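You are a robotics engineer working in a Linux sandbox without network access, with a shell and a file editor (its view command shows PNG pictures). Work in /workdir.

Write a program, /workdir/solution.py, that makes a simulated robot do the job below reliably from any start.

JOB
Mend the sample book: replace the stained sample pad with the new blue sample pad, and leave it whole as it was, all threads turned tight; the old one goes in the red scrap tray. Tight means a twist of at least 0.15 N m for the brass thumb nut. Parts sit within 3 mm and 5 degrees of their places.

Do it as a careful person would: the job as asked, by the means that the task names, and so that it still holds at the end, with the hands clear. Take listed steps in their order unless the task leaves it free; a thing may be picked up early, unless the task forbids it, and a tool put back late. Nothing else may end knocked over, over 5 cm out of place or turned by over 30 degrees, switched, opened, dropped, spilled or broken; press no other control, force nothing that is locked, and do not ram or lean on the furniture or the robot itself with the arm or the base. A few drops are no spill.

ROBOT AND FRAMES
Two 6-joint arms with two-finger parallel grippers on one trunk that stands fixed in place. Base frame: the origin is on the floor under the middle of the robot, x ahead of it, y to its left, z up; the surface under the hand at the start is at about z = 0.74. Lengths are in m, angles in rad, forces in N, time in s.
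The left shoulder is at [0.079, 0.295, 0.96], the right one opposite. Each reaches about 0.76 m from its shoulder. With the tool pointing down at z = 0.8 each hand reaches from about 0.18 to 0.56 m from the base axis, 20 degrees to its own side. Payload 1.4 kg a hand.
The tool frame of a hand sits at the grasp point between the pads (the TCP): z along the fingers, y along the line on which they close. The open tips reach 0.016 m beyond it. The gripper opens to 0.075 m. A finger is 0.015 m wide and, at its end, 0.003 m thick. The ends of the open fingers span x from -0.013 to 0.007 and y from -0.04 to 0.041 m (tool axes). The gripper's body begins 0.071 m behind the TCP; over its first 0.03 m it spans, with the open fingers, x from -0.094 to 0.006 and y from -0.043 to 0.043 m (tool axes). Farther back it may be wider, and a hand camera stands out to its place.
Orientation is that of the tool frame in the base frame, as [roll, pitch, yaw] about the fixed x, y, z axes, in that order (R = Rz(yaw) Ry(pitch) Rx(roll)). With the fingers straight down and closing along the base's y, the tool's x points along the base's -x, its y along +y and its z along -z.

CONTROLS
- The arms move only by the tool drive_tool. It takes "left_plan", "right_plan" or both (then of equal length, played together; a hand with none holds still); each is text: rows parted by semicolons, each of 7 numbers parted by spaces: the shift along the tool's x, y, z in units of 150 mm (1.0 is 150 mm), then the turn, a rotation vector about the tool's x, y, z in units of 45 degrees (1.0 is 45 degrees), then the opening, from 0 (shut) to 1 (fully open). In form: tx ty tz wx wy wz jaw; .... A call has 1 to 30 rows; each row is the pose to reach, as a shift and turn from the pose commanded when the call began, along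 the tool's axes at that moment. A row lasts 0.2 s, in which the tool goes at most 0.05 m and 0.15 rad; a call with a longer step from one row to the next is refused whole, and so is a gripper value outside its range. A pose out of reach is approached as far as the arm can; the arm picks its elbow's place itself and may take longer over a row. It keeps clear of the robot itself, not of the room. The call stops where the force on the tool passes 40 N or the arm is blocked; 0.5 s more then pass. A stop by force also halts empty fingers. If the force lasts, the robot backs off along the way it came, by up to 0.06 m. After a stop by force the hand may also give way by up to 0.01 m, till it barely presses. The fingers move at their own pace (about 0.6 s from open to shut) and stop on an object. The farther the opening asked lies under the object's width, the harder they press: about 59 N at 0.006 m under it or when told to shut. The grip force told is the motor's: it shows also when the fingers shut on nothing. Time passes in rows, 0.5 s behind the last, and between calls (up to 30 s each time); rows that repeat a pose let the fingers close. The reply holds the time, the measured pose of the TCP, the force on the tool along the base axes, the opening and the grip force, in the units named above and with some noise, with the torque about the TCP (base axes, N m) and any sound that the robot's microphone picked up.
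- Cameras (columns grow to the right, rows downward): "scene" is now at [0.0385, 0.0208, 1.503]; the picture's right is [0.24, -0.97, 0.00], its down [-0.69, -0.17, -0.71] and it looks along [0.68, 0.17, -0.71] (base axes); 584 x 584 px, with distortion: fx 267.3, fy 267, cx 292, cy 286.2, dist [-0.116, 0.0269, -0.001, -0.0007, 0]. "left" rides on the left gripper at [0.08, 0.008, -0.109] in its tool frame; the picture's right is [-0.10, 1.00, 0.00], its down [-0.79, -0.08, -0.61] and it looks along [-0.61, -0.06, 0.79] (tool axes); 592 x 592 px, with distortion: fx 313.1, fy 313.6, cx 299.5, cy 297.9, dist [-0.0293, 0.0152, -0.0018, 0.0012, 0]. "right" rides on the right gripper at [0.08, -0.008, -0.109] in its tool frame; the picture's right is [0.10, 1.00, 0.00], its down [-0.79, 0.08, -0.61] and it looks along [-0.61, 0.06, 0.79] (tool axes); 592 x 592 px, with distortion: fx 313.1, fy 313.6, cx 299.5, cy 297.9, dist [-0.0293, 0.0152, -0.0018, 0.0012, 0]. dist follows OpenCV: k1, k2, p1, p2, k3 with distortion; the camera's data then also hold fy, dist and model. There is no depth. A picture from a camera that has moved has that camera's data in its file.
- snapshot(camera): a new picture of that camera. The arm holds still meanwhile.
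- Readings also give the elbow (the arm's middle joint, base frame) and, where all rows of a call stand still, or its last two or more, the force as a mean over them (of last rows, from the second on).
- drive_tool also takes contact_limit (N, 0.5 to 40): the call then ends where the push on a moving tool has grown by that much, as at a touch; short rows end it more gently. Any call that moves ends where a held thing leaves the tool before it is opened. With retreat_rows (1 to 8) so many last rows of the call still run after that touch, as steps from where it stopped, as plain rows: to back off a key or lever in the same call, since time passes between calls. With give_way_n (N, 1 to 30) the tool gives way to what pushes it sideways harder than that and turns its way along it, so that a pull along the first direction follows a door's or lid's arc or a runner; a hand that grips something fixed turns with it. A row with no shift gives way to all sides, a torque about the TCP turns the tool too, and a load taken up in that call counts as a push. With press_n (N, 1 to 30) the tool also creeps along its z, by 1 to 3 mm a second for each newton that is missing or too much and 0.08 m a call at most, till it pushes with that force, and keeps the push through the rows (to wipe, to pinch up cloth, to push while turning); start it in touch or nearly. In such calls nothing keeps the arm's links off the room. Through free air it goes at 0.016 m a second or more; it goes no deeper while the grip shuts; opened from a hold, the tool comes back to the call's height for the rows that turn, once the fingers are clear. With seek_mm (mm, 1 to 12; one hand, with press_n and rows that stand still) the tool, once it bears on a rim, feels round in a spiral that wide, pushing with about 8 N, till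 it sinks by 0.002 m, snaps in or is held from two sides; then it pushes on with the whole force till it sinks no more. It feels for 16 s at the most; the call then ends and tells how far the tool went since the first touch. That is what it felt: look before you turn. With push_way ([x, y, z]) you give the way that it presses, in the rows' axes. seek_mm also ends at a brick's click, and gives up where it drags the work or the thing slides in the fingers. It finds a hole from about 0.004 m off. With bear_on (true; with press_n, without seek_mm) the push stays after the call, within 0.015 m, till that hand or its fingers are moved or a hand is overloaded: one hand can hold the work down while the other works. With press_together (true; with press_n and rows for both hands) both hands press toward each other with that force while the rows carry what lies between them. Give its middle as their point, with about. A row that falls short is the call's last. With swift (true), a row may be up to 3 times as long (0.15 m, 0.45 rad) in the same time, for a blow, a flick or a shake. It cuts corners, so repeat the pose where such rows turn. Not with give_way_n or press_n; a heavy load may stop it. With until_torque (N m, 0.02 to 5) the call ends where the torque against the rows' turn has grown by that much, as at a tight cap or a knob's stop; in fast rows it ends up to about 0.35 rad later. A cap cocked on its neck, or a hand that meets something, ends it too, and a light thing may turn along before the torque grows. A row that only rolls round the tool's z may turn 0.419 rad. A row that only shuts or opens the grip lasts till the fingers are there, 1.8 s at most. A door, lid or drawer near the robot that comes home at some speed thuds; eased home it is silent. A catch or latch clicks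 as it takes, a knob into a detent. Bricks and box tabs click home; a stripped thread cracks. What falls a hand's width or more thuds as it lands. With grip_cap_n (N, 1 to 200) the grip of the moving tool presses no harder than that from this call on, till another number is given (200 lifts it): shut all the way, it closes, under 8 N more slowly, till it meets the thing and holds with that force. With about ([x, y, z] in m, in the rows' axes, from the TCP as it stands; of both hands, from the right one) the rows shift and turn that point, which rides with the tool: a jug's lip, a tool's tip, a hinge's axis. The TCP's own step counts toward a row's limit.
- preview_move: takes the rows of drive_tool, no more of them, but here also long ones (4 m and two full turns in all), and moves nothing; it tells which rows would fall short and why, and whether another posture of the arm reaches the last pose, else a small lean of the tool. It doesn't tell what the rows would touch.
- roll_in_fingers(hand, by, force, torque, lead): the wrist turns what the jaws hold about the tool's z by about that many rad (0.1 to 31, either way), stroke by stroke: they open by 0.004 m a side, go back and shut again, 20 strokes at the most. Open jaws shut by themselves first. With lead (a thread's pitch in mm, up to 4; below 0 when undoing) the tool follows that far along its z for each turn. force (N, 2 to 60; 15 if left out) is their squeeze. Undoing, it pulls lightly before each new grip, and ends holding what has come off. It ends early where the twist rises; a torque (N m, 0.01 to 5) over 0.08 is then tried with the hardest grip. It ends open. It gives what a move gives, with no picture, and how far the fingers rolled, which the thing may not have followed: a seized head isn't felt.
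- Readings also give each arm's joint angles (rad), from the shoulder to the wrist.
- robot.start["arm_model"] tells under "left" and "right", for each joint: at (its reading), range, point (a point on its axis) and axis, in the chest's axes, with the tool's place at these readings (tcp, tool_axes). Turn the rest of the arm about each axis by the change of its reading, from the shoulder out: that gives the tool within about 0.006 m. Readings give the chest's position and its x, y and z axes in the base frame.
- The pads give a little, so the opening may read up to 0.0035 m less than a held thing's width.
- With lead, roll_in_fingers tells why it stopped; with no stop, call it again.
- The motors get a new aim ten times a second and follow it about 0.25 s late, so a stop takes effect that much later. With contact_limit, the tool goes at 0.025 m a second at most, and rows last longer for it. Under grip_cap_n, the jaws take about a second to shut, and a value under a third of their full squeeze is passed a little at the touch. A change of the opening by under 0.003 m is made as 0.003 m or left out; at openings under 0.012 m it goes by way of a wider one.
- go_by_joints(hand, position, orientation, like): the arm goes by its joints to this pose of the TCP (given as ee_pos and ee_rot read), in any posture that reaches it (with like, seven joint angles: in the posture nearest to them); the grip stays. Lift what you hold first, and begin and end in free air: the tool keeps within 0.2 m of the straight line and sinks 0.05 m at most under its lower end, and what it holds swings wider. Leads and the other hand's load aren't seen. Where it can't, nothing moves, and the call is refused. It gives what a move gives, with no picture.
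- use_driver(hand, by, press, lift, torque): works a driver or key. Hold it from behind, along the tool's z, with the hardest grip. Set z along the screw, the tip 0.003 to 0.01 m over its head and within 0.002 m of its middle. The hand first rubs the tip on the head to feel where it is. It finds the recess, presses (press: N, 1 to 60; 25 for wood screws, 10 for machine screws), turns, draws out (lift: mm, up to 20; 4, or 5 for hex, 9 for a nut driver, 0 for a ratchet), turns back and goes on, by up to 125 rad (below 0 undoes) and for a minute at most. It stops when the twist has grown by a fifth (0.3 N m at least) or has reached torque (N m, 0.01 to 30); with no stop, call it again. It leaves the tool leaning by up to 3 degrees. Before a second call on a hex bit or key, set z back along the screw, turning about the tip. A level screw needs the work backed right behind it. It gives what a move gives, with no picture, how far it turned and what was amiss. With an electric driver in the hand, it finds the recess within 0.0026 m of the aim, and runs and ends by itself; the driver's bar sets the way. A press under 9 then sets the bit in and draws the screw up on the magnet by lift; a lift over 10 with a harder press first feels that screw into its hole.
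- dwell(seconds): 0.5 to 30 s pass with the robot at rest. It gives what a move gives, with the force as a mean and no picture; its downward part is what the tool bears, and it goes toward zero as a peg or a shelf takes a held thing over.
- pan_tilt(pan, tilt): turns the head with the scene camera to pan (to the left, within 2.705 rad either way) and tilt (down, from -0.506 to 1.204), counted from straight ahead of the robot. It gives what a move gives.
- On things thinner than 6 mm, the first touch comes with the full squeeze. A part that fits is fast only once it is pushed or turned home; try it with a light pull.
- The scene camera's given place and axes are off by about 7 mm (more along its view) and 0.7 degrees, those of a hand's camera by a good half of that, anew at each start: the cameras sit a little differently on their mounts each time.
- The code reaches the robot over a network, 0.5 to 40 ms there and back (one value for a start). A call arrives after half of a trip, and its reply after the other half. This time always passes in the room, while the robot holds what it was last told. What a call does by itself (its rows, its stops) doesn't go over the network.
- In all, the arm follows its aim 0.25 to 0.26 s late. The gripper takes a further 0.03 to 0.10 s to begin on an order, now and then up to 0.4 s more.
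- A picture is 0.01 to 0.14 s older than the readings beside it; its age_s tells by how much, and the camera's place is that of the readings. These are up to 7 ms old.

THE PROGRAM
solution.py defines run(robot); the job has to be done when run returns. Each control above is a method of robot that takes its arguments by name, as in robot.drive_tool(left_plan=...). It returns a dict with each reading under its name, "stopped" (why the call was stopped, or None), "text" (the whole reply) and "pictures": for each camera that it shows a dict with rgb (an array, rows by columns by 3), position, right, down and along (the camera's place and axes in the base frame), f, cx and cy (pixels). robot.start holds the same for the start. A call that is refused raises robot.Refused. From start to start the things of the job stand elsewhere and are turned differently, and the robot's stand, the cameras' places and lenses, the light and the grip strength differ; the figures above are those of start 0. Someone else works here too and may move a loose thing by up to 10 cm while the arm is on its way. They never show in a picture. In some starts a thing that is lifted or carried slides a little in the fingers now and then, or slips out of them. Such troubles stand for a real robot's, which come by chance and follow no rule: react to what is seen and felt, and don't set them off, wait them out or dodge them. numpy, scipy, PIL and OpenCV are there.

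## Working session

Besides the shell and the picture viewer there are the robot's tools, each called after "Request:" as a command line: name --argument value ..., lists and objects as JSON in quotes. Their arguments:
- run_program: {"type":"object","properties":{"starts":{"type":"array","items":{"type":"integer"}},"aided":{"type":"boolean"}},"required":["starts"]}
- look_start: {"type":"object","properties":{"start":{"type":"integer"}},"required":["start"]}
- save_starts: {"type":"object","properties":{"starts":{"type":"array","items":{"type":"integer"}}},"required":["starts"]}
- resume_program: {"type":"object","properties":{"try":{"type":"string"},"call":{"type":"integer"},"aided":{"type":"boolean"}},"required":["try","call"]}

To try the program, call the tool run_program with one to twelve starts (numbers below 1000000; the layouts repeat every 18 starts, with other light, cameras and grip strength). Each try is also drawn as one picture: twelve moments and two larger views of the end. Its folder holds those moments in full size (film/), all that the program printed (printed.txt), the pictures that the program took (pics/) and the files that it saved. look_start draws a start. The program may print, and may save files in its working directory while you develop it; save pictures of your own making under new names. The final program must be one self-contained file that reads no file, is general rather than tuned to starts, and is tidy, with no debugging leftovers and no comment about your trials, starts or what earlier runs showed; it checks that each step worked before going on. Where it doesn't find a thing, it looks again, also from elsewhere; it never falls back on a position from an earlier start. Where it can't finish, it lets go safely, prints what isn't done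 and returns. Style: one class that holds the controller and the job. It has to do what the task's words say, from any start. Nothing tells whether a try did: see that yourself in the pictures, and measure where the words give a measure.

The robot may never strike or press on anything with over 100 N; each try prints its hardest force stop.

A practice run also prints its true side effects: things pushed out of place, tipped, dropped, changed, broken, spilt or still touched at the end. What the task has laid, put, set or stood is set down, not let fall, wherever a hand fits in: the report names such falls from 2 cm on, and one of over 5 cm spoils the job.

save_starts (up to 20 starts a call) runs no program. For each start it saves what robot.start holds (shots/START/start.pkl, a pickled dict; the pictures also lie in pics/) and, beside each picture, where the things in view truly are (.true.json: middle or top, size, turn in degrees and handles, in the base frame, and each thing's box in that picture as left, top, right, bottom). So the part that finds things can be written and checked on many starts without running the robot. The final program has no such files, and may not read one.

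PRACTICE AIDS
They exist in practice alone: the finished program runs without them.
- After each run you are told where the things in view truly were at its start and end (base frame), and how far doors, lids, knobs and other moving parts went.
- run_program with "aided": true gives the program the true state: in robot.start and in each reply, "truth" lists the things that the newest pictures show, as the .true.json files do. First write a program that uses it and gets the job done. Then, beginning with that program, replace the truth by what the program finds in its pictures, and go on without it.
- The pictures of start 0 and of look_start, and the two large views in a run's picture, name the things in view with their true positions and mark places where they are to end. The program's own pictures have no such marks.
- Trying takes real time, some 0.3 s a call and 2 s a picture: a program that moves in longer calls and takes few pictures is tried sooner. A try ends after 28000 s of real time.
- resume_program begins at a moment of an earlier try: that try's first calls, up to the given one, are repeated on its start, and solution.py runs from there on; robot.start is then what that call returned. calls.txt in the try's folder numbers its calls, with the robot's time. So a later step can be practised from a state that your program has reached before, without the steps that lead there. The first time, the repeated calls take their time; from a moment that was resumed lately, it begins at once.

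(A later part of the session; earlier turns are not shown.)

```bash
cd /workdir; cat dev/p4_job.py
```

```text
    # ------------------------------------------------------------ the book

    def slide_book(self, *route):
        """Slide the book along a route of poses, as far as the arm reaches."""
        book = self.book
        for short in np.arange(0, 0.045, 0.005):
            poses = route[:-1] + (self.nearer(route[-1], short),)
            grips = (grip for grip in grips_on(book) if self.possible(book.pose @ grip, book)
                     and all(self.reachable(pose @ grip) for pose in poses))
            grip = next(grips, None)
            if grip is not None:
                break
        else:
            return self.rake(book)
        self.close_on(book, grip, 2 * COVER[1], 40)
        grip = inv(levelled(book.pose, TABLE)) @ self.hand()
        self.move(*(raised(pose @ grip, 0.003) for pose in poses), step=0.008)
        self.settle(poses[-1] @ grip, (0.001, 0.001, 0.004))
        self.move(shifted(self.arm.aim, 0.7 * (self.hand() - self.arm.aim)[:3, 3]))
        book.pose = poses[-1]
        self.let_go()
        self.move(raised(self.arm.aim, 0.05), step=0.01)

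    def book_is_at(self, pose, distance, angle):
        return apart(self.book.pose, pose) < distance and abs(wrap(yaw_of(self.book.pose) - yaw_of(pose))) < angle

    def choose_bench(self):
        """A place that the book can slide to, where it lies across the arm and the wrist turns freely over it."""
        book, bearing = self.book, self.bearing(self.book.pose)
        near, body = self.ahead(np.clip(bearing, -0.45, -0.25), 0.34), points_in([corners_of(book)])
        across = np.pi / 2 * np.sign(wrap(yaw_of(book.pose) - bearing))

        def cost(bench):
            route = [shifted(book.pose, share * (bench - book.pose)[:3, 3]) for share in np.linspace(0.15, 1, 9)]
            points = np.vstack([apply(pose, body) for pose in route + [bench]])
            room = min([gap_to(other, points).min() for other in self.others(book)] + [0.02])
            return norm(bench[:3, 3] - near) - 5 * room

        spots = islice(self.free_spots(book, near, [self.bearing(frame(near)) + across]), 150)
        bench = min(spots, key=cost, default=frame(near))
        return upright(bench[:3, 3], self.bearing(bench) + across)

    def fetch_book(self):
        """See that the book lies on the bench."""
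        self.use(self.left)
        for _ in range(5):
            self.find(self.book)
            if self.bench is None:
                self.home, self.bench = levelled(self.book.pose, TABLE), self.choose_bench()
            if self.book_is_at(self.bench, 0.025, 0.25):
                return
            self.slide_book(upright(self.bench[:3, 3], yaw_of(self.book.pose)), self.bench)
        raise Setback("the book can't be brought within reach")

    def return_book(self):
        self.use(self.left)
        self.find(self.book)
        for _ in range(3):
            if not self.book_is_at(self.home, 0.003, 0.04):
                self.slide_book(upright((*self.book.pose[:2, 3], TABLE), yaw_of(self.home)), self.home)
                self.find(self.book)
        if not self.book_is_at(self.home, 0.045, 0.3):
            raise Setback("the book isn't back in its place")

    def take_off(self, part):
        """Lift the uppermost part off the posts and lay it on the table."""
        self.fetch_book()
        seat = frame((0, 0, part.seat))
        self.close_on(self.book, seat @ self.high_grip(part, self.book.pose @ seat), 2 * part.size[1])
        self.note_book(self.stack[:-1], ())
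        self.lift_off(part, self.book.pose @ seat)

    def high_grip(self, part, pose):
        """A grip on a part at pose that keeps off what lies under it."""
        for grip in grips_on(part):
            if self.reachable(pose @ grip):
                return raised(grip, part.size[2] - 0.0088 - part.hold)
        raise Setback(f"the {part.name} can't be gripped on the book")

    def lift_off(self, part, pose):
        """Draw a gripped part straight up, see that the book stays behind, and lay the part on the table."""
        self.take_up(part, pose)
        start = self.arm.aim
        clear = raised(start, max(0.012, TABLE + POST_TOP + 0.016 - pose[2, 3]))
        self.move(clear, step=0.003)
        if part not in self.nuts:
            self.peek()
        view = self.view_past_load()
        try:
            self.track(self.book, view)
        except Setback:
            self.move(clear, start, step=0.005)
            self.let_go()
            part.astray = True
            raise
        self.put_aside()
        self.find(part)

    def peek(self):
        """Carry the held part to where the book shows beside it."""
        aside = frame((0.02 * np.sign(self.load[1, 1]), -0.022, POST_TOP + 0.015))
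        self.carry(levelled(self.book.pose, TABLE) @ aside @ inv(self.load))

    def put_on(self, part):
        """Pick a part up by its middle and thread it on the posts."""
        self.fetch_book()
        for _ in range(3):
            grip, goal = self.plan_carry(part, lambda: self.rest_spots(part))
            if norm(grip[:2, 3]) < 0.005 and grip[2, 2] < -0.999:
                break
            self.pick(part, grip)
            self.set_down(goal)
        self.pick(part, grip)
        self.peek()
        self.track(self.book, self.view_past_load())
        pose = levelled(self.book.pose) @ frame((0, 0, POST_TOP + 0.003)) @ inv(self.load)
        self.move(raised(pose, 0.008), pose, step=0.008)
        self.settle(pose, (0.0005, 0.0005, 0.003))
        self.rock_down(self.book.pose[2, 3] + part.seat)
        self.let_go()
        self.note_book(self.stack + [part], ())
        self.find(self.book)

    def rock_down(self, floor):
        """Let the held part sink to the height floor under a light touch, rocking it so that it doesn't catch."""
        centre, beat, stuck = self.arm.aim, 0, 0
        pivot, height = (centre @ self.load)[:3, 3], (self.hand() @ self.load)[2, 3]
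        while height > floor + 0.0015:
            radius, top, path = min(0.002 + 0.0007 * stuck, 0.005), self.hand()[2, 3] - 0.001, []
            for share in np.linspace(0, 1, 22):
                beat += 1
                sway = radius * np.sin(0.55 * beat) * np.array([np.cos(0.13 * beat), np.sin(0.13 * beat), 0])
                turn = (0, 0, 0.015 * np.sin(0.37 * beat)) + min(stuck, 2) * 0.012 * np.sin(0.2 * beat) * centre[:3, 1]
                pose = frame(pivot + sway, turn) @ frame(-pivot) @ centre
                path.append(at_height(pose, top - share * (0.002 if stuck else 0.004)))
            self.drive(path)
            before, height = height, (self.hand() @ self.load)[2, 3]
            stuck = stuck + 1 if before - height < 0.001 else 0
            print(f'   rock {(height - floor) * 1e3:.1f}')  #DBG
            if stuck > 1 and height < floor + 0.0035:
                break
            if stuck > 14 or beat > 1000:
                raise Setback(f"the {self.held.name} doesn't go down on the posts")

    # ------------------------------------------------------------ the nuts

    def reach_for_nut(self, post, rise, roll):
        """Bring the fingers round the nut on a post with the wrist rolled; return the nut's pose."""
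        rise = np.clip(rise, 0, THREAD)
        foot = frame(POSTS[post] + (0, 0, NUT_SEAT + rise))
        heading = self.bearing(self.book.pose @ foot) + roll - yaw_of(self.book.pose)
        grip = foot @ hand_pose((0, 0, 0.006 - 0.7 * rise + TIP), heading)
        if norm((self.book.pose @ grip - self.arm.aim)[:3, 3]) < 0.02:
            self.move(self.book.pose @ grip)
            self.settle(self.book.pose @ grip)
        self.reach_for(self.book, grip, 2 * NUT_RADIUS)
        return self.book.pose @ foot

    def shut_on_nut(self, post, force):
        try:
            self.shut_on(2 * NUT_RADIUS, force)
        except Setback:
            self.note_book(self.stack, self.posts - {post})
            self.nuts[post].pose, self.nuts[post].astray = self.book.pose @ frame(POSTS[post] + (0, 0, NUT_SEAT)), True
            raise

    def roll_nut(self, post, by, drift=np.zeros(3)):
        """Roll the hand down a nut's thread, or up if by is negative.

        Returns the wrist's effort, friction included, from how far it trails its command.
        """
        arm, start, count = self.arm, self.arm.aim, int(np.ceil(abs(by) / 0.135))
        self.drive([shifted(start @ upright((0, 0, LEAD * by * share), by * share), share * drift)
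                    for share in np.arange(1, count + 1) / count])
        self.screwed[post] += by
        return np.sign(by) * STIFFNESS[5] * (joints_for(arm, self.reading())[0] - joints_for(arm, arm.sent)[0])[5]

    def spin_nut(self, post, by, rise, place):
        """Turn a loose nut by a whole stroke, keeping the book from wandering off its place; return the nut's pose."""
        foot = self.reach_for_nut(post, rise, by / 2)
        self.shut_on_nut(post, 30)
        before = self.hand()
        drift = (apply(place, POSTS[post]) - self.arm.aim[:3, 3]) * (1, 1, 0)
        self.roll_nut(post, by, drift.clip(-0.004, 0.004))
        self.book.pose = shifted(self.book.pose, (self.hand() - before)[:3, 3] * (1, 1, 0))
        show(self, '   spin')  #DBG
        return self.hand() @ inv(before) @ foot

    def wrench(self, post, by, push):
        """Turn a seated nut step by step, pressing on it so that the book doesn't turn along.

        It ends early when the nut is tight, the book turns or the fingers slip. Returns the
        greatest twist that the nut took, and by how much harder to press the next time.
        """
        way = np.sign(by)
        self.reach_for_nut(post, 0, by / 2 - self.screwed[post] % FLAT)
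        self.roll_nut(post, -way * 0.27)
        idle = np.mean([self.roll_nut(post, way * 0.09) for _ in range(3)])
        self.shut_on_nut(post, 200)
        self.bear_down(push)
        start, yaw, height = self.screwed[post], yaw_of(self.book.pose), self.hand()[2, 3]
        twists, harder = [], 0
        while abs(self.screwed[post] - start) < abs(by) - 0.01 and not harder and way * max(twists + [0]) < TIGHT:
            twists.append(self.roll_nut(post, way * FLAT / (2 if twists and twists[-1] < 0.1 else 4)) - idle)
            show(self, f'   wrench {self.screwed[post]:.1f} {twists[-1]:.3f} idle {idle:.3f}')  #DBG
            if twists[-1] > 0.15:
                self.track(self.book)
            if self.hand()[2, 3] < height - 0.0025:
                harder = -4
            elif abs(wrap(yaw_of(self.book.pose) - yaw)) > 0.09:
                harder = 5
        self.roll_nut(post, -way * 0.02)
        self.let_go()
        return max(twists), harder

    def unscrew(self, post):
        """Turn a nut off its post and lay it on the table."""
        self.fetch_book()
        push = 18
        for _ in range(5):
            harder = self.wrench(post, -3 * FLAT, push)[1]
            push += harder
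            if not harder:
                break
        else:
            raise Setback("the thumb nut doesn't come loose")
        place = self.book.pose
        for stroke in range(11):
            if stroke:
                self.let_go()
            pose = self.spin_nut(post, -STROKE, LEAD * STROKE * stroke, place)
        self.set_jaws(0)
        self.note_book(self.stack, self.posts - {post})
        self.lift_off(self.nuts[post], pose)

    def start_nut(self, post):
        """Set a nut on the cover, where its place is seen exactly, and from there on its post."""
        nut, book = self.nuts[post], self.book
        self.pick(nut, self.plan_carry(nut, lambda: [nut.pose])[0])
        heading = yaw_of(book.pose) + (0 if post else np.pi)
        rest = apply(levelled(book.pose, TABLE), (0, 0.012, NUT_SEAT))
        self.set_down(upright(rest, heading - heading_of(inv(self.load))), book)
        grip = hand_pose((0, 0, nut.hold + TIP), heading - yaw_of(nut.pose))
        self.close_on(nut, grip, 2 * NUT_RADIUS)
        view = self.hand_view()
        self.track(book, view)
        nut.pose = levelled(nut.pose, (book.pose @ frame((0, 0.012, NUT_SEAT)))[2, 3])
        self.track(nut, view)
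        floor = nut.pose[2, 3]
        self.held, self.load, nut.pose = nut, inv(view.hand) @ nut.pose, None
        print('   nut in hand', self.load[:3, 3] * 1e3, floor)  #DBG
        self.move(raised(self.arm.aim, 0.018), step=0.004)
        for peck in range(16):
            miss = 0.0006 * np.sqrt(peck) * np.array([np.cos(2.4 * peck), np.sin(2.4 * peck), 0])
            goal = np.r_[apply(book.pose, POSTS[post] + (0, 0, POST_TOP) + miss)[:2], floor + 0.0105]
            pose = shifted(self.arm.aim, goal - (self.arm.aim @ self.load)[:3, 3])
            self.move(at_height(self.arm.aim, pose[2, 3] + 0.005), raised(pose, 0.005), pose, step=0.006)
            self.settle(pose, (0.0003, 0.0003, 0.0012), 8)
            show(self, f'   hover {(self.hand() - pose)[:3, 3] * 1e3}')  #DBG
            start, axis = self.arm.aim, (self.arm.aim @ self.load)[:3, 3]
            depth = start[2, 3] - pose[2, 3] + 0.009
            self.drive([upright(axis - (0, 0, depth * min(1, beat / 10)), 0.06 * np.sin(beat * np.pi / 3.5))
                        @ frame(-axis) @ start for beat in range(1, 15)])
            height = (self.hand() @ self.load)[2, 3] - floor
            show(self, f'   peck {peck} {height * 1e3:.1f} {(self.hand() - pose)[:2, 3] * 1e3}')  #DBG
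            if height < 0.0062:
                break
        else:
            raise Setback("the thumb nut doesn't go on its post")
        self.let_go()
        self.screwed[post] = 0.0
        self.note_book(self.stack, self.posts | {post})

    def screw_down(self, post):
        """Spin a nut down until it is near its seat."""
        place = self.book.pose
        while self.screwed[post] < 8.5 * STROKE:
            self.spin_nut(post, STROKE, THREAD - LEAD * self.screwed[post], place)
            self.let_go()

    def tighten(self, post):
        push = 18
        for _ in range(14):
            greatest, harder = self.wrench(post, 5 * FLAT, push)
            if greatest > (TIGHT_ENOUGH if harder else TIGHT):
                return
            push = np.clip(push + harder, 10, 28)
        raise Setback("the thumb nut doesn't get tight")

    # ------------------------------------------------------------ the job

    def tray_spots(self):
        """Poses of a pad on the tray's floor, the roomiest first."""
        tray, corners = self.tray, corners_of(self.old)
        poses = [levelled(tray.pose, TABLE) @ upright((x, y, TRAY_WALL), yaw) for x, y, yaw in product(
            np.linspace(-0.06, 0.06, 9), np.linspace(-0.042, 0.042, 7), np.arange(24) * np.pi / 12)]
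        rooms = [(TRAY[:2] - np.abs(apply(inv(tray.pose) @ pose, corners)[:, :2])).min() - TRAY_WALL for pose in poses]
        return [poses[index] for index in np.argsort(rooms)[::-1] if rooms[index] > 0.008]

    def scrap(self):
        """Lay the stained pad in the tray, with the arm that is nearer to it."""
        if self.tray.pose is None:
            self.find(self.tray)
        arm = self.right if self.tray.pose[1, 3] < 0.02 else self.left
        if arm is self.right and self.old.pose[1, 3] > 0.06:
            self.use(self.left)
            grip, goal = self.plan_carry(self.old, lambda: self.rest_spots(self.old))
            self.pick(self.old, grip)
            self.set_down(goal)
        self.use(arm)
        if not arm.calibrated:
            self.find(self.old)
            self.calibrate_joints(self.old)
        self.find(self.tray)
        grip, goal = self.plan_carry(self.old, self.tray_spots)
        self.pick(self.old, grip)
        self.set_down(goal, self.tray)
        self.find(self.tray)
        self.find(self.old)
        self.scrapped = (np.abs(apply(inv(self.tray.pose) @ self.old.pose, corners_of(self.old))) < TRAY).all()
        if not self.scrapped:
            raise Setback("the stained pad doesn't lie in the tray")

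    def get_ready(self):
        for self.arm in (self.right, self.left):
            self.park()
            self.calibrate_mount()
        self.find(self.book)
        self.calibrate_joints(self.book)
        views = self.survey()
        for thing in (self.tray, self.board, self.new):
            thing.pose = next((match.pose for match in self.matches_in(views, thing)), None)
        self.fetch_book()
        self.calibrate_joints(self.book)

    def work(self):
        """Do what is left of the job."""
        if self.bench is None:
            self.get_ready()
        for thing in self.things:
            if thing.astray:
                self.retrieve(thing)
        if self.new not in self.stack:
            while self.posts:
                self.unscrew(max(self.posts))
            while self.old in self.stack:
                self.take_off(self.stack[-1])
            if not self.scrapped:
                self.scrap()
            self.put_on(self.new)
        if self.cover not in self.stack:
            self.put_on(self.cover)
        if not self.tight:
            for post in (0, 1):
                self.fetch_book()
                if post not in self.posts:
                    self.start_nut(post)
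                self.screw_down(post)
            for post in (1, 0, 1, 0):       # each nut eases the other as it squeezes the pads
                self.tighten(post)
            self.tight = True
        self.return_book()
        self.park()

    # ------------------------------------------------------------ setbacks

    def free_hand(self):
        """Lay down or let go of what is in the fingers, rise, and tell the robot exactly where to be."""
        arm = self.arm
        if self.held:
            self.held.astray = True
            self.put_aside()
        self.let_go()
        self.move(withdrawn(arm.aim, max(0, TABLE + 0.1 - arm.aim[2, 3])), step=0.01)
        self.park()
        with suppress(self.robot.Refused):
            self.state = self.robot.go_by_joints(
                hand=arm.side, position=arm.sent[:3, 3].tolist(), like=self.read("joint angles"),
                orientation=Rotation.from_matrix(arm.sent[:3, :3]).as_euler("xyz").tolist())
        self.set_jaws(OPEN)

    def is_back_on(self, part):
        """Whether a part that was astray sits on the posts; if so, it counts as in the book."""
        place = inv(self.book.pose) @ part.pose
        if part in self.nuts:
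            post = self.nuts.index(part)
            if apart(place, frame(POSTS[post])) < 0.003 and place[2, 3] < POST_TOP - 0.001 and tilt_of(place) < 0.1:
                self.note_book(self.stack, self.posts | {post})
        elif norm(place[:3, 3] - (0, 0, part.seat)) < 0.003 and norm(twist(place)[3:]) < 0.06:
            self.note_book(self.stack + [part], ())
        return not part.astray

    def retrieve(self, part):
        """Find a part that is astray, and regrip it until it lies on the table the right way up."""
        for _ in range(8):
            self.use(self.right if self.right.calibrated and part is self.old and part.pose[1, 3] < 0.03 else self.left)
            self.find(part)
            if self.is_back_on(part):
                return
            tilt, height = tilt_of(part.pose), part.pose[2, 3] - TABLE
            if tilt < 0.06 and min(abs(height - floor) for floor in part.floors) < 0.005:
                part.pose = levelled(part.pose, TABLE + min(part.floors, key=lambda floor: abs(height - floor)))
                part.astray = False
                return
            choice = self.righting_grip(part) if tilt > part.most_tilt and part in self.nuts else self.choose_grip(
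                part, self.rest_spots(part))
            if choice:
                self.pick(part, choice[0])
                self.set_down(choice[1])
            elif not self.drag_clear(part):
                self.rake(part)
        raise Setback(f"the {part.name} can't be laid flat")

    def righting_grip(self, nut):
        """A grip on a nut that isn't upright, and a pose from which it settles as near upright as may be."""
        swing, lie = grips_round(nut, (-0.53, 0.79)), nut.pose
        spots = [spot for spot in self.rest_spots(nut) if all(self.possible(spot @ grip, nut) for grip in swing)][:8]
        for tilt, way, spin in product((0.15, 0.35, 1.57, 1.77, 1.87, np.pi), (1, -1), np.arange(12) * FLAT):
            nut.pose = lie @ upright((0, 0, 0), spin)
            height = NUT_RADIUS * np.sin(tilt) + NUT_HEIGHT / 2 * abs(np.cos(tilt)) - 0.001
            attitude = frame((0, 0, height), (0, way * tilt, 0)) @ frame((0, 0, -NUT_HEIGHT / 2))
            choice = abs(nut.pose[2, 1]) < 0.2 and self.choose_grip(nut, [spot @ attitude for spot in spots], grips_round)
            if choice:
                return choice
        return None

    def mend(self):
        for attempt in range(ATTEMPTS + 1):
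            try:
                if attempt:
                    self.free_hand()
                if attempt < ATTEMPTS:
                    self.work()
                    print("The sample book is mended.")
                    return
            except (Setback, self.robot.Refused) as trouble:
                print(f"Setback: {trouble}.")
                import traceback; print('SETBACK', self.robot.n, [f'{f.name}:{f.lineno}' for f in traceback.extract_tb(trouble.__traceback__) if f.name != 'g']); keep(self, f'setback{attempt}')  #DBG
        steps = {"the stained pad isn't in the tray": self.scrapped, "the blue pad isn't in": self.new in self.stack,
                 "the cover isn't on": self.cover in self.stack, "the nuts haven't been tightened": self.tight}
        print("Not done:", "; ".join(step for step, done in steps.items() if not done) or "the book isn't put back")
```

```bash
cd /workdir; cat dev/dbg.py dev/exp.py dev/mk.sh dev/ed.py dev/sb.sh; grep -n "def hand_bulk" -A22 dev/p2*.py; grep -n "def gripper_solids" -A16 dev/p2*.py
```

```text
# ======== development only
import sys, pickle
np.set_printoptions(precision=4, suppress=True, linewidth=200)
_fit = fit_edges; _n=[0]
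def draw_fit(view,pose,shape,guess=None,S=2):
    im=cv2.resize(view.rgb,None,fx=S,fy=S,interpolation=cv2.INTER_CUBIC).clip(0,255).astype(np.uint8)
    for P,good,bad in ((guess,(255,255,0),(255,255,0)),(pose,(0,255,0),(255,0,255))):
        e=edge_profiles(view,P,shape,3) if P is not None else None
        if e is None: continue
        w=(e.peaks*(np.abs(e.offsets)<=.5)).max(1)
        for uv,k in zip(e.pixels,w):
            cv2.polylines(im,[((((uv[1:-1] if P is pose else uv[[3,3]])+.5)*S-.5)*16).astype(np.int32)],False,good if k>.08 else bad,1,cv2.LINE_AA,4)
    return im
def fit_edges(view,guess,shape,doubt):
    f=_fit(view,guess,shape,doubt); _n[0]+=1
    name=shape.__qualname__.split('_')[0]
    d=twist(inv(guess)@f.pose)
    pickle.dump(dict(view=Record(**{**vars(view),'rgb':None,'hidden':None if view.hidden is None else cv2.imencode('.png',view.hidden)[1]}),guess=guess,doubt=doubt,name=name,fn=shape.__qualname__.split('.')[0],args=dict(zip(shape.__code__.co_freevars,[c.cell_contents for c in shape.__closure__ or ()])) if name!='finger' else None,pose=f.pose),open(f'fit{_n[0]:03d}.pkl','wb'))
    print(f'    fit{_n[0]:03d} {name} share {f.share:.2f} n {f.count:.0f} at',(f.pose[:3,3]*1e3).round(1),f'{np.degrees(yaw_of(f.pose)):.1f} moved',(d[:3]*1e3).round(1),np.degrees(d[3:]).round(1))
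    return f
def truth(m,names=None):
    T=sorted([t for t in m.state.get('truth',[]) if 'centre' in t and t['name'][:5] not in('green',) and t['name'][:6]!='red sa'],key=lambda t:norm(t['centre']-m.hand()[:3,3]+[0,0,.012]))[:1]
    T+=[t for t in m.state.get('truth',[]) if t['name']=='sample book']
    return ' | '.join(f"{t['name'][:5]} {[round(c*1e3) for c in t['centre']]} {t['yaw']:.0f} {t['tilt']}" for t in T)
def true_pose(m,name,k=0):
    t=[t for t in m.state['truth'] if t['name']==name][k]
    return upright(t['centre'][:2]+[t['foot_top_z'][0]],np.radians(t['yaw']))
def show(m,tag,names=('sample book','brass thumb nut')):
    h=m.hand(); l=m.state
    print(tag,f"t{l['time']:.0f}",(h[:3,3]*1e3).round(1),'e',((h-m.arm.aim)[:3,3]*1e3).round(1),f'{np.degrees(wrap(heading_of(h)-heading_of(m.arm.aim))):.1f}','Fz',m.read('contact_force')[2],'Tz',m.read('ft_torque')[2],'o',m.read('opening'),m.read('grip_force'),l['stopped'] or '',{k:v for k,v in l.items() if 'sound' in k or 'hear' in k} or '',truth(m,names))
class Counted:
    def __init__(s,robot): s.r=robot; s.n=0; s.start=robot.start; s.Refused=robot.Refused
    def __getattr__(s,k):
        def f(**kw):
            out=getattr(s.r,k)(**kw); s.n+=1
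            snd=[l for l in out['text'].split('\n') if l.strip() and not l.startswith(('time','left_','right_','chest','head pan','left joints','right joints','stops so far','stopped in')) and k!='snapshot']
            if out.get('stopped') or snd: print('   !!',s.n,k,out.get('stopped'),snd)
            return out
        return f
SIMPLE=('load','free','inland','home','bench','screwed','tight','scrapped','left','right')
def checkpoint(m,name):
    m.move(m.arm.aim); ix=lambda t:[o is t for o in m.things+[m.green]].index(True)
    pickle.dump(dict(start=m._start,simple={k:getattr(m,k) for k in SIMPLE},poses=[t.pose for t in m.things],astray=[t.astray for t in m.things],stack=[ix(t) for t in m.stack],posts=m.posts,side=m.arm.side,n=m.robot.n),open(f'ck_{m.robot.n}.pkl','wb')); print('CHECKPOINT',name,m.robot.n,f"t{m.state['time']:.0f}")
def restore(robot,run,n):
    d=pickle.load(open(f'/workdir/runs/{run}/ck_{n}.pkl','rb'))
    m=Mender(Record(start=d['start'])); m._start=d['start']; vars(m).update(d['simple']); m.arm=getattr(m,d['side'])
    m.note_book([(m.things+[m.green])[i] for i in d['stack']],d['posts'])
    for t,p in zip(m.things,d['poses']): t.pose=p
    for t,a in zip(m.things,d.get('astray',())): t.astray=a
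    m.robot=Counted(robot); m.robot.n=n; m.state=robot.start
    return m
_stage=['']
def _wrap(name,ck):
    f=getattr(Mender,name)
    def g(m,*a,**k):
        tag=name+' '+' '.join(str(getattr(x,'name',x)) for x in a if isinstance(x,(int,Record)))
        if ck: _stage[0]=tag
        if (ck or name=='retrieve') and not m.held: checkpoint(m,tag)
        else: print(' >',tag,m.robot.n)
        return f(m,*a,**k)
    setattr(Mender,name,g)
for _k in 'unscrew take_off scrap put_on start_nut screw_down tighten return_book'.split(): _wrap(_k,True)
for _k in 'free_hand retrieve find survey slide_book pick set_down rake drag_clear calibrate_joints lift_off'.split(): _wrap(_k,False)
_hv=Mender.hand_view; _pic=[0]
def hand_view(m):
    v=_hv(m); _pic[0]+=1; v.pic=_pic[0]; return v
Mender.hand_view=hand_view
_sj=Mender.set_jaws
def set_jaws(m,o,*a):
    _sj(m,o,*a); show(m,'   shut' if o==0 else '   open')
Mender.set_jaws=set_jaws
def keep(m,name,**more):
    v=m.hand_view(); pickle.dump(dict(view=Record(**{**vars(v),'rgb':v.rgb.astype(np.uint8)}),truth=m.state.get('truth'),read=m.reading(),**more),open(f'v_{name}.pkl','wb'))
    cv2.imwrite(f'v_{name}.png',v.rgb[...,::-1].astype(np.uint8)); return v
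_drive=Mender.drive; _lag=open('lag.txt','w',buffering=1)
def drive(m,path,**o):
    ok=_drive(m,path,**o); l=m.state
    print(*np.r_[m.robot.n,joints_for(m.arm,m.arm.sent)[0],joints_for(m.arm,m.reading())[0],m.read('contact_force'),m.read('ft_torque'),m.read('joint angles')].round(5),file=_lag); return ok
Mender.drive=drive
_kv=[0]
def keep_views(m,thing,views):
    _kv[0]+=1; key={'first nut':'brass','second nut':'brass','cover':'front'}.get(thing.name,thing.name[:4])
    T=[t for t in m.state.get('truth',[]) if t['name'].startswith(key) and 'centre' in t]
    print('      solid%d truth'%_kv[0],[([round(c*1e3) for c in t['centre']],t['yaw'],t['tilt']) for t in T])
    pickle.dump(dict(views=[Record(**{**vars(v),'rgb':None,'hidden':cv2.imencode('.png',v.hidden)[1]}) for v in [m.without_twins(v,thing) for v in views]],name=thing.name,size=thing.size,patches=[tuple(p) for p in thing.patches],pose=thing.pose,inland=m.inland,truth=T),open(f'solid{_kv[0]}.pkl','wb'))
DROPS=0; _rng=np.random.default_rng(); _left={}
_carry=Mender.carry
def carry(m,goal):
    """practice: let the load fall somewhere on the way"""
    key=(m.held.name,_stage[0]); _left.setdefault(key,DROPS)
    if _left[key]<=0: return _carry(m,goal)
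    real=m.drive
    def fake(path,**o):
        del m.drive
        h=np.array([(p@m.load)[2,3]-TABLE for p in path]); step=norm(np.diff([p[:3,3] for p in [m.arm.aim]+path],axis=0),axis=1)
        w=(h>0.028)*step
        if w.sum()<0.02: return real(path,**o)
        _left[key]-=1; k=_rng.choice(len(path),p=w/w.sum()); thing=m.held; load=m.load; k0=max(0,k-3)
        if k0: real(path[:k0])
        m.held=None; m.arm.jaw=min(OPEN,2*thing.size[1]+.012)
        real(path[k0:k+2]); print('DROP',thing.name,((m.hand()@load)[:3,3]*1e3).round(),'book',(apply(inv(m.book.pose),(m.hand()@load)[:3,3])*1e3).round())
        m.arm.jaw=0; real([m.arm.aim]); m.held=thing; m.check_load(); raise Setback('practice drop was caught again')
    m.drive=fake
    return _carry(m,goal)
Mender.carry=carry
RESUME=None
DROPS=1
def run(robot):
    sys.stdout=open('log.txt','w',buffering=1)
    if RESUME and 'arm_model' not in robot.start or RESUME and robot.start['time']>0: m=restore(robot,*RESUME)
    else: m=Mender(Counted(robot)); m._start=robot.start
    try: m.mend()
    except Exception:
        import traceback; traceback.print_exc(file=sys.stdout); keep(m,'end')
cd /workdir; cat dev/p1_geom.py dev/p2_vis.py dev/p2b_find.py dev/p3_ctl.py dev/p4_job.py dev/dbg.py dev/exp.py > solution.py
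[ -n "$1" ] && sed -i "s/^RESUME=None/RESUME=('$1',$2)/" solution.py
python3 -c "import ast;ast.parse(open('solution.py').read())"
def sub(f,a,b,n=1):
    f=f'/workdir/dev/{f}.py'; s=open(f).read(); assert s.count(a)>=1,(f,a); assert n==0 or s.count(a)==n,(f,a,s.count(a)); open(f,'w').write(s.replace(a,b))
def fn(f,name,text):
    """replace the function or method name"""
    import re
    f=f'/workdir/dev/{f}.py'; s=open(f).read(); m=re.search(r'^( *)def '+name+r'\(',s,re.M); assert m,name
    e=re.compile(r'\n\n+(?= {0,%d}\S)|\n*\Z'%len(m[1])).search(s,m.end())
    open(f,'w').write(s[:m.start()]+text.strip('\n')+s[e.start():] if text else s[:m.start()]+s[e.end():])
#!/bin/sh
# sb.sh BATCH : setbacks other than slips, per run
for r in /workdir/runs/$1_*; do echo "== $(basename $r) drops $(grep -c ^DROP $r/log.txt) slips $(grep -c 'Setback.*slipped' $r/log.txt) drags $(grep -c '> drag_clear' $r/log.txt) rakes $(grep -c '> rake' $r/log.txt) surveys $(grep -c '> survey' $r/log.txt) $(grep 'mended\|Not done\|Error' $r/log.txt | cut -c1-60)"; grep "^Setback" $r/log.txt | grep -v slipped | cut -c10-110 | uniq -c; done
dev/p2b_find.py:202:def hand_bulk(opening):
dev/p2b_find.py-203-    return points_in(gripper_solids(opening) + [box_corners(*CAMERA_BOX)])
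dev/p2b_find.py-204-
dev/p2b_find.py-205-
dev/p2b_find.py-206-def gap_to(thing, points):
dev/p2b_find.py-207-    """How far points lie outside a thing."""
dev/p2b_find.py-208-    points = apply(inv(thing.pose), points)
dev/p2b_find.py-209-    return np.min([(np.abs(points - middle) - half).max(-1) for middle, half in thing.blocks], 0)
dev/p2b_find.py-210-
dev/p2b_find.py-211-
dev/p2b_find.py-212-def top_under(thing, points):
dev/p2b_find.py-213-    """For each point, the height of a thing if that is under it or close by, else the table's."""
dev/p2b_find.py-214-    base = inv(levelled(thing.pose, 0))
dev/p2b_find.py-215-    points, tops = apply(base, points), []
dev/p2b_find.py-216-    for middle, half in thing.blocks:
dev/p2b_find.py-217-        corners = apply(base @ thing.pose, box_corners(middle - half, middle + half))
dev/p2b_find.py-218-        over = ((points > corners.min(0) - 0.012) & (points < corners.max(0) + 0.012))[:, :2].all(1)
dev/p2b_find.py-219-        tops.append(np.where(over, corners[:, 2].max(), TABLE))
dev/p2b_find.py-220-    return np.max(tops, 0)
dev/p2b_find.py-221-
dev/p2b_find.py-222-
dev/p2b_find.py-223-def grips_on(thing):
dev/p2b_find.py-224-    """Poses of the hand on a thing: upright on its middle first, then leaning and toward an end."""
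dev/p2_vis.py:47:def gripper_solids(opening):
dev/p2_vis.py-48-    finger = np.vstack([FINGER, [[0.007, 0.023, -0.056], [0.007, 0, -0.056], [-0.09, 0, -0.056]]])
dev/p2_vis.py-49-    half = opening / 2
dev/p2_vis.py-50-    return [(finger + [0, half, 0]) * [1, side, 1] for side in (1, -1)] + [
dev/p2_vis.py-51-        box_corners((-0.09, -half - 0.025, -0.15), (0.007, half + 0.025, -0.054))]
dev/p2_vis.py-52-
dev/p2_vis.py-53-
dev/p2_vis.py-54-# ---------------------------------------------------------------- edge models
dev/p2_vis.py-55-
dev/p2_vis.py-56-def line(a, b, outward, kind, step=0.012):
dev/p2_vis.py-57-    a, b = np.array(a, float), np.array(b, float)
dev/p2_vis.py-58-    count = max(1, int(norm(b - a) / step + 0.3)) * PIECE
dev/p2_vis.py-59-    points = a + np.arange(1, count + 1)[:, None] / (count + 1) * (b - a)
dev/p2_vis.py-60-    return [(piece, np.tile(np.array(outward, float), (PIECE, 1)), kind) for piece in points.reshape(-1, PIECE, 3)]
dev/p2_vis.py-61-
dev/p2_vis.py-62-
dev/p2_vis.py-63-def rectangle(half_x, y0, y1, z, kind):
```

```bash
cd /workdir; sed -n 1,237p dev/p2b_find.py
```

```text
# ---------------------------------------------------------------- finding things by their colours

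def grid_over(area):
    x, y = np.meshgrid(*(np.arange(low, high, CELL) for low, high in area), indexing="ij")
    return np.stack([x, y, np.full_like(x, TABLE)], -1)


def cells_of(points):
    """Where points lie on a map of AREA, as column and row."""
    return (points[..., 1::-1] - (AREA[1][0], AREA[0][0])) / CELL


def tints(rgb, seen):
    """Pinkness, warmth and lightness, counted from those of the table."""
    colours = np.log(rgb + 6) @ np.array([[0.8, 0.58, 0], [-1.38, 0.22, 1], [0.58, -0.8, 0]], np.float32)
    table = np.array([-0.16, 0, 0])
    for width in (0.1, 0.07, 0.05, 0.04):
        near = colours[seen & (np.abs(colours[..., 0] - table[0]) < width)]
        table = np.median(near, 0) if len(near) else table
    return colours - table


def top_view(view, grid):
    """The picture laid on a level grid: its colours, and where they were seen."""
    pixels = project(view, grid)
    seen = in_sight(view, pixels) & (apply(inv(view.pose), grid)[..., 2] > 0.05)
    blurred = cv2.GaussianBlur(view.rgb, (0, 0), 0.3 * CELL * view.focus[0] / (view.pose[2, 3] - TABLE + 0.05))
    return tints(sample(blurred, pixels), seen), seen


def likeness(colours, colour):
    """From 0 to 1, how well colours lie within the ranges of colour."""
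    low, high = np.array(colour).T
    beyond = np.maximum(low - colours, colours - high).clip(0) / (0.03, 0.06, 0.12)
    return np.exp(-0.5 * (beyond ** 2).sum(-1)).astype(np.float32)


def mean_under(mask, values, seen):
    """For each cell, the mean of values under the mask; what isn't seen counts a little against it."""
    total, count = (cv2.filter2D(image.astype(np.float32), -1, mask, borderType=cv2.BORDER_CONSTANT)
                    for image in (values * seen, seen))
    return total / (0.7 * count + 0.3 * mask.sum())


def spot(view, thing, grid, allowed=1):
    """The poses on a level grid at which a thing's patches of colour match the picture, the best first."""
    levels = [top_view(view, grid + (0, 0, patch.z)) for patch in thing.patches]
    likes = [likeness(colours, patch.colour) for (colours, _), patch in zip(levels, thing.patches)]
    length, width, _ = thing.size
    steps = int((np.hypot(length, width) + 0.02) / CELL)
    x, y = np.mgrid[-steps:steps + 1, -steps:steps + 1] * CELL
    yaws, scores = np.arange(0, 2 * np.pi, np.pi / 22.5) if length > width else np.zeros(1), []
    for yaw in yaws:
        along, across = np.abs(x * np.cos(yaw) + y * np.sin(yaw)), y * np.cos(yaw) - x * np.sin(yaw)
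        depth = np.minimum(length - along, width - np.abs(across)) / CELL
        score = 1 - 0.7 * mean_under((depth + 3.5).clip(0, 1) - (depth + 0.5).clip(0, 1), np.max(likes, 0), levels[0][1])
        for patch, like, level in zip(thing.patches, likes, levels):
            depth = np.min([patch.half - along, across - patch.y0, patch.y1 - across], 0) / CELL
            score = score * mean_under((depth + 0.5).clip(0, 1), like, level[1])
        scores.append(score * allowed)
    best, turned, matches = np.max(scores, 0), np.argmax(scores, 0), []
    while len(matches) < 3 and best.max() > 0.25:
        cell = np.unravel_index(best.argmax(), best.shape)
        matches.append(Record(score=best[cell], pose=upright(grid[cell], yaws[turned[cell]])))
        best[norm(grid - grid[cell], axis=-1) < length + width] = 0
    return matches


def right_way_round(view, pose, top):
    """Of a slab's two poses, the one that has its patterned side toward -y."""
    x, y = np.meshgrid(np.arange(-0.034, 0.034, 0.0007), np.arange(0.013, 0.0255, 0.0007))
    roughness = []
    for side in (-1, 1):
        pixels = project(view, np.stack([x, side * y, np.full_like(x, top)], -1), pose)
        light = np.log(sample(view.rgb, pixels).mean(-1) + 6)
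        grain = np.abs(cv2.blur(light, (2, 2)) - cv2.blur(light, (8, 8)))[in_sight(view, pixels)]
        roughness.append(np.median(grain) if grain.size else np.nan)
    return pose @ upright((0, 0, 0), np.pi) if roughness[1] > roughness[0] else pose


def wires_of(size):
    """The edges of a slab's or a nut's convex hull, as pairs of points counted from its middle."""
    x, y, z = size
    ring, profile = np.array([[x, y], [-x, y], [-x, -y], [x, -y]]), ((1, 0), (1, z))
    if x == y:
        ring, profile = np.array([[np.cos(angle), np.sin(angle)] for angle in np.arange(12) * FLAT]), NUT_PROFILE
    rings = np.array([[(*scale * point, height - z / 2) for point in ring] for scale, height in profile])
    return np.vstack([np.stack([rings, np.roll(rings, 1, 1)], 2), np.stack([rings[1:], rings[:-1]], 2)]).reshape(-1, 2, 3)


def silhouette(view, thing):
    """1 where the picture has the colours of a thing or is enclosed by them, 0 where nothing is seen, else -1."""
    seen = np.pad(view.hidden[3:-3, 3:-3] == 0, 3) & (view.rgb.min(-1) < 235)
    colours = tints(cv2.GaussianBlur(view.rgb, (0, 0), 1), seen)
    like = np.max([likeness(colours, patch.colour) for patch in thing.patches], 0) * seen > 0.6
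    outlines = cv2.findContours(like.astype(np.uint8), cv2.RETR_EXTERNAL, cv2.CHAIN_APPROX_SIMPLE)[0]
    return cv2.drawContours(-seen.astype(np.float32), outlines, -1, 1, cv2.FILLED)


def sum_inside(sums, wires):
    """The sum and the number of the pixels that convex wire models cover, from running sums along the rows."""
    (x0, x1), (y0, y1) = wires.astype(np.float32).T
    top, height = y0.min(0), np.ptp(y0, axis=0)
    rows = top + height * np.linspace(0.025, 0.975, 20, dtype=np.float32)[:, None]
    shares = (rows[:, None] - y0) / (y1 - y0 + 1e-7)
    columns, crossed = x0 + shares * (x1 - x0), (shares >= 0) & (shares <= 1)
    left, right = np.where(crossed, columns, 1e4).min(1), np.where(crossed, columns, -1e4).max(1)
    inside = sample(sums, np.stack([right - 0.5, rows], -1)) - sample(sums, np.stack([left - 0.5, rows], -1))
    return np.array([inside.mean(0), (right - left).mean(0)]) * height


def fit_solid(views, thing, allowed):
    """The pose, any way up and at an allowed place, that best fills a thing's silhouettes, and how well (up to 1)."""
    masks, wires = [silhouette(view, thing) for view in views], wires_of(thing.size)
    sums = [mask.cumsum(1) for mask in masks]

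    def covered(turns, middles):
        ends = wires @ turns.transpose(0, 2, 1)[:, None] + middles[:, None, None]
        gains, areas = np.stack([sum_inside(table, project(view, ends)).clip(0) for view, table in zip(views, sums)], 1)
        gain, area = np.minimum(gains, 3 * np.median(gains, 0)).sum(0), areas.sum(0) + 1    # one view alone proves nothing
        return gain * allowed(middles) - 50 * area * (TABLE - 0.002 - ends[..., 2].min((1, 2))).clip(0), area

    grid = grid_over(thing.pose[:2, 3, None] + (-0.18, 0.18))[::2, ::2]
    places = np.vstack([grid[allowed(grid)] + (0, 0, z) for z in np.arange(0.007, 0.09, 0.008)] + [thing.pose[:3, 3]])
    odds = np.exp(4 * sum(sample(cv2.blur(mask, (9, 9)), project(view, places[:, None]))[:, 0].clip(0)
                          for view, mask in zip(views, masks)), dtype=float)
    chance, count = np.random.default_rng(0), 128
    middles = places[chance.choice(len(places), count, p=odds / odds.sum())]
    turns = Rotation.from_euler("xyz", chance.uniform(-1, 1, (count, 3)) * (np.pi, 0.3, np.pi)).as_matrix()
    gains = covered(turns, middles)[0]
    for beat, scale in enumerate(np.geomspace(0.01, 0.0002, 210)):
        sway, step = chance.normal(0, scale, (2, count, 3))
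        tried = (turns @ Rotation.from_rotvec(sway / np.take(thing.size, (1, 0, 0))).as_matrix(), middles + step / 2)
        gain = covered(*tried)[0]
        better = gain > gains
        turns[better], middles[better], gains[better] = tried[0][better], tried[1][better], gain[better]
        if beat > 100 and beat % 15 == 14:
            fittest = np.tile(np.argsort(-gains)[:count // 2], 2)
            turns, middles, gains = turns[fittest], middles[fittest], gains[fittest]
    pose = frame(middles[0], Rotation.from_matrix(turns[0]).as_rotvec()) @ frame((0, 0, -thing.size[2] / 2))
    return pose, gains[0] / covered(turns[:1], middles[:1])[1][0]


def shows_hole(view, pose):
    """Whether the upper face of a nut at pose has a dark middle."""
    x, y = np.mgrid[-8:8.1:0.5, -8:8.1:0.5] / 1000
    light = sample(view.rgb, project(view, np.stack([x, y, np.full_like(x, NUT_HEIGHT)], -1), pose)).mean(-1)
    closed = cv2.morphologyEx(light, cv2.MORPH_CLOSE, cv2.getStructuringElement(cv2.MORPH_ELLIPSE, (15, 15)))
    darkness = cv2.blur(1 - light / (closed + 1), (5, 5))[np.hypot(x, y) < 0.004].max()
    print(f'    hole {darkness:.2f}')  #DBG
    return darkness > 0.4


def resting_nut(pose, views):
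    """A nut's pose with its y axis level; if it is anywhere near flat, then quite flat and the way up that it shows."""
    middle, (x, y, z) = apply(pose, (0, 0, NUT_HEIGHT / 2)), pose[:3, 2]
    foot = frame((0, 0, -NUT_HEIGHT / 2))
    tilt = np.arccos(z) if abs(z) < 0.78 else np.pi * (sum(shows_hole(view, frame(middle) @ foot) for view in views) > 1)
    return upright(middle, np.arctan2(y, x)) @ frame(turn=(0, tilt, 0)) @ foot


# ---------------------------------------------------------------- things

def block(x, y, z, place=(0, 0, 0)):
    """A box that stands on place, as its middle and its half sides."""
    return np.add(place, (0, 0, z / 2)), np.array([x, y, z / 2])


def thing_of(name, size, shape, patches, **more):
    """floors are the heights at which it may lie, hold that of the fingertips on it, seat its own in the book.

    Its blocks are what the hand keeps clear of. A thing is astray when it may have fallen,
    and so may lie anywhere and any way up.
    """
    usual = dict(pose=None, astray=False, floors=(0.0,), hold=0.001, seat=PAD_SEAT, least_share=0.4, most_tilt=1.2,
                 blocks=[block(*size)])
    return Record(name=name, size=size, shape=shape, patches=patches, **{**usual, **more})


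def tray_walls():
    (x, y, z), half = TRAY, TRAY_WALL / 2
    return [wall for side in (1, -1) for wall in (block(half, y, z, (side * (x - half), 0, 0)),
                                                  block(x, half, z, (0, side * (y - half), 0)))]


def coat(size, colour, *heights):
    return [Patch(size[0], -size[1], size[1], z, colour) for z in heights]


def corners_of(thing):
    x, y, z = thing.size
    return box_corners((-x, -y, 0), (x, y, z))


def points_in(solids):
    """Points that fill convex solids."""
    shares = np.linspace(0, 1, 13)[:, None]
    return np.vstack([a + shares * (b - a) for corners in solids for a, b in combinations(corners, 2)])


@cache
def hand_bulk(opening):
    return points_in(gripper_solids(opening) + [box_corners(*CAMERA_BOX)])


def gap_to(thing, points):
    """How far points lie outside a thing."""
    points = apply(inv(thing.pose), points)
    return np.min([(np.abs(points - middle) - half).max(-1) for middle, half in thing.blocks], 0)


def top_under(thing, points):
    """For each point, the height of a thing if that is under it or close by, else the table's."""
    base = inv(levelled(thing.pose, 0))
    points, tops = apply(base, points), []
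    for middle, half in thing.blocks:
        corners = apply(base @ thing.pose, box_corners(middle - half, middle + half))
        over = ((points > corners.min(0) - 0.012) & (points < corners.max(0) + 0.012))[:, :2].all(1)
        tops.append(np.where(over, corners[:, 2].max(), TABLE))
    return np.max(tops, 0)


def grips_on(thing):
    """Poses of the hand on a thing: upright on its middle first, then leaning and toward an end."""
    length, width, _ = thing.size
    offsets, headings = ((0, 0.02, 0.04, 0.057), (0, 4)) if length > width else ((0,), (0, -1, 1, -2, 2, -3, 3, 4))
    for pitch, offset in sorted(product((0, 0.2, 0.38, 0.55, 0.7), offsets), key=lambda pair: pair[0] + 11 * pair[1]):
        height = thing.hold + TIP * np.cos(pitch) + 0.006 * np.sin(pitch)
        for heading in headings:
            yield upright((0, 0, 0), heading * np.pi / 4) @ hand_pose((-offset, 0, height), 0, pitch)


def grips_round(nut, pitches=np.pi / 24 * np.arange(-24, 24)):
    """Poses of the hand on the middle of a nut, from all round its y axis."""
    return [hand_pose((0, 0, nut.size[2] / 2), 0, pitch) @ frame((-0.001, 0, 0.004 - TIP)) for pitch in pitches]
```

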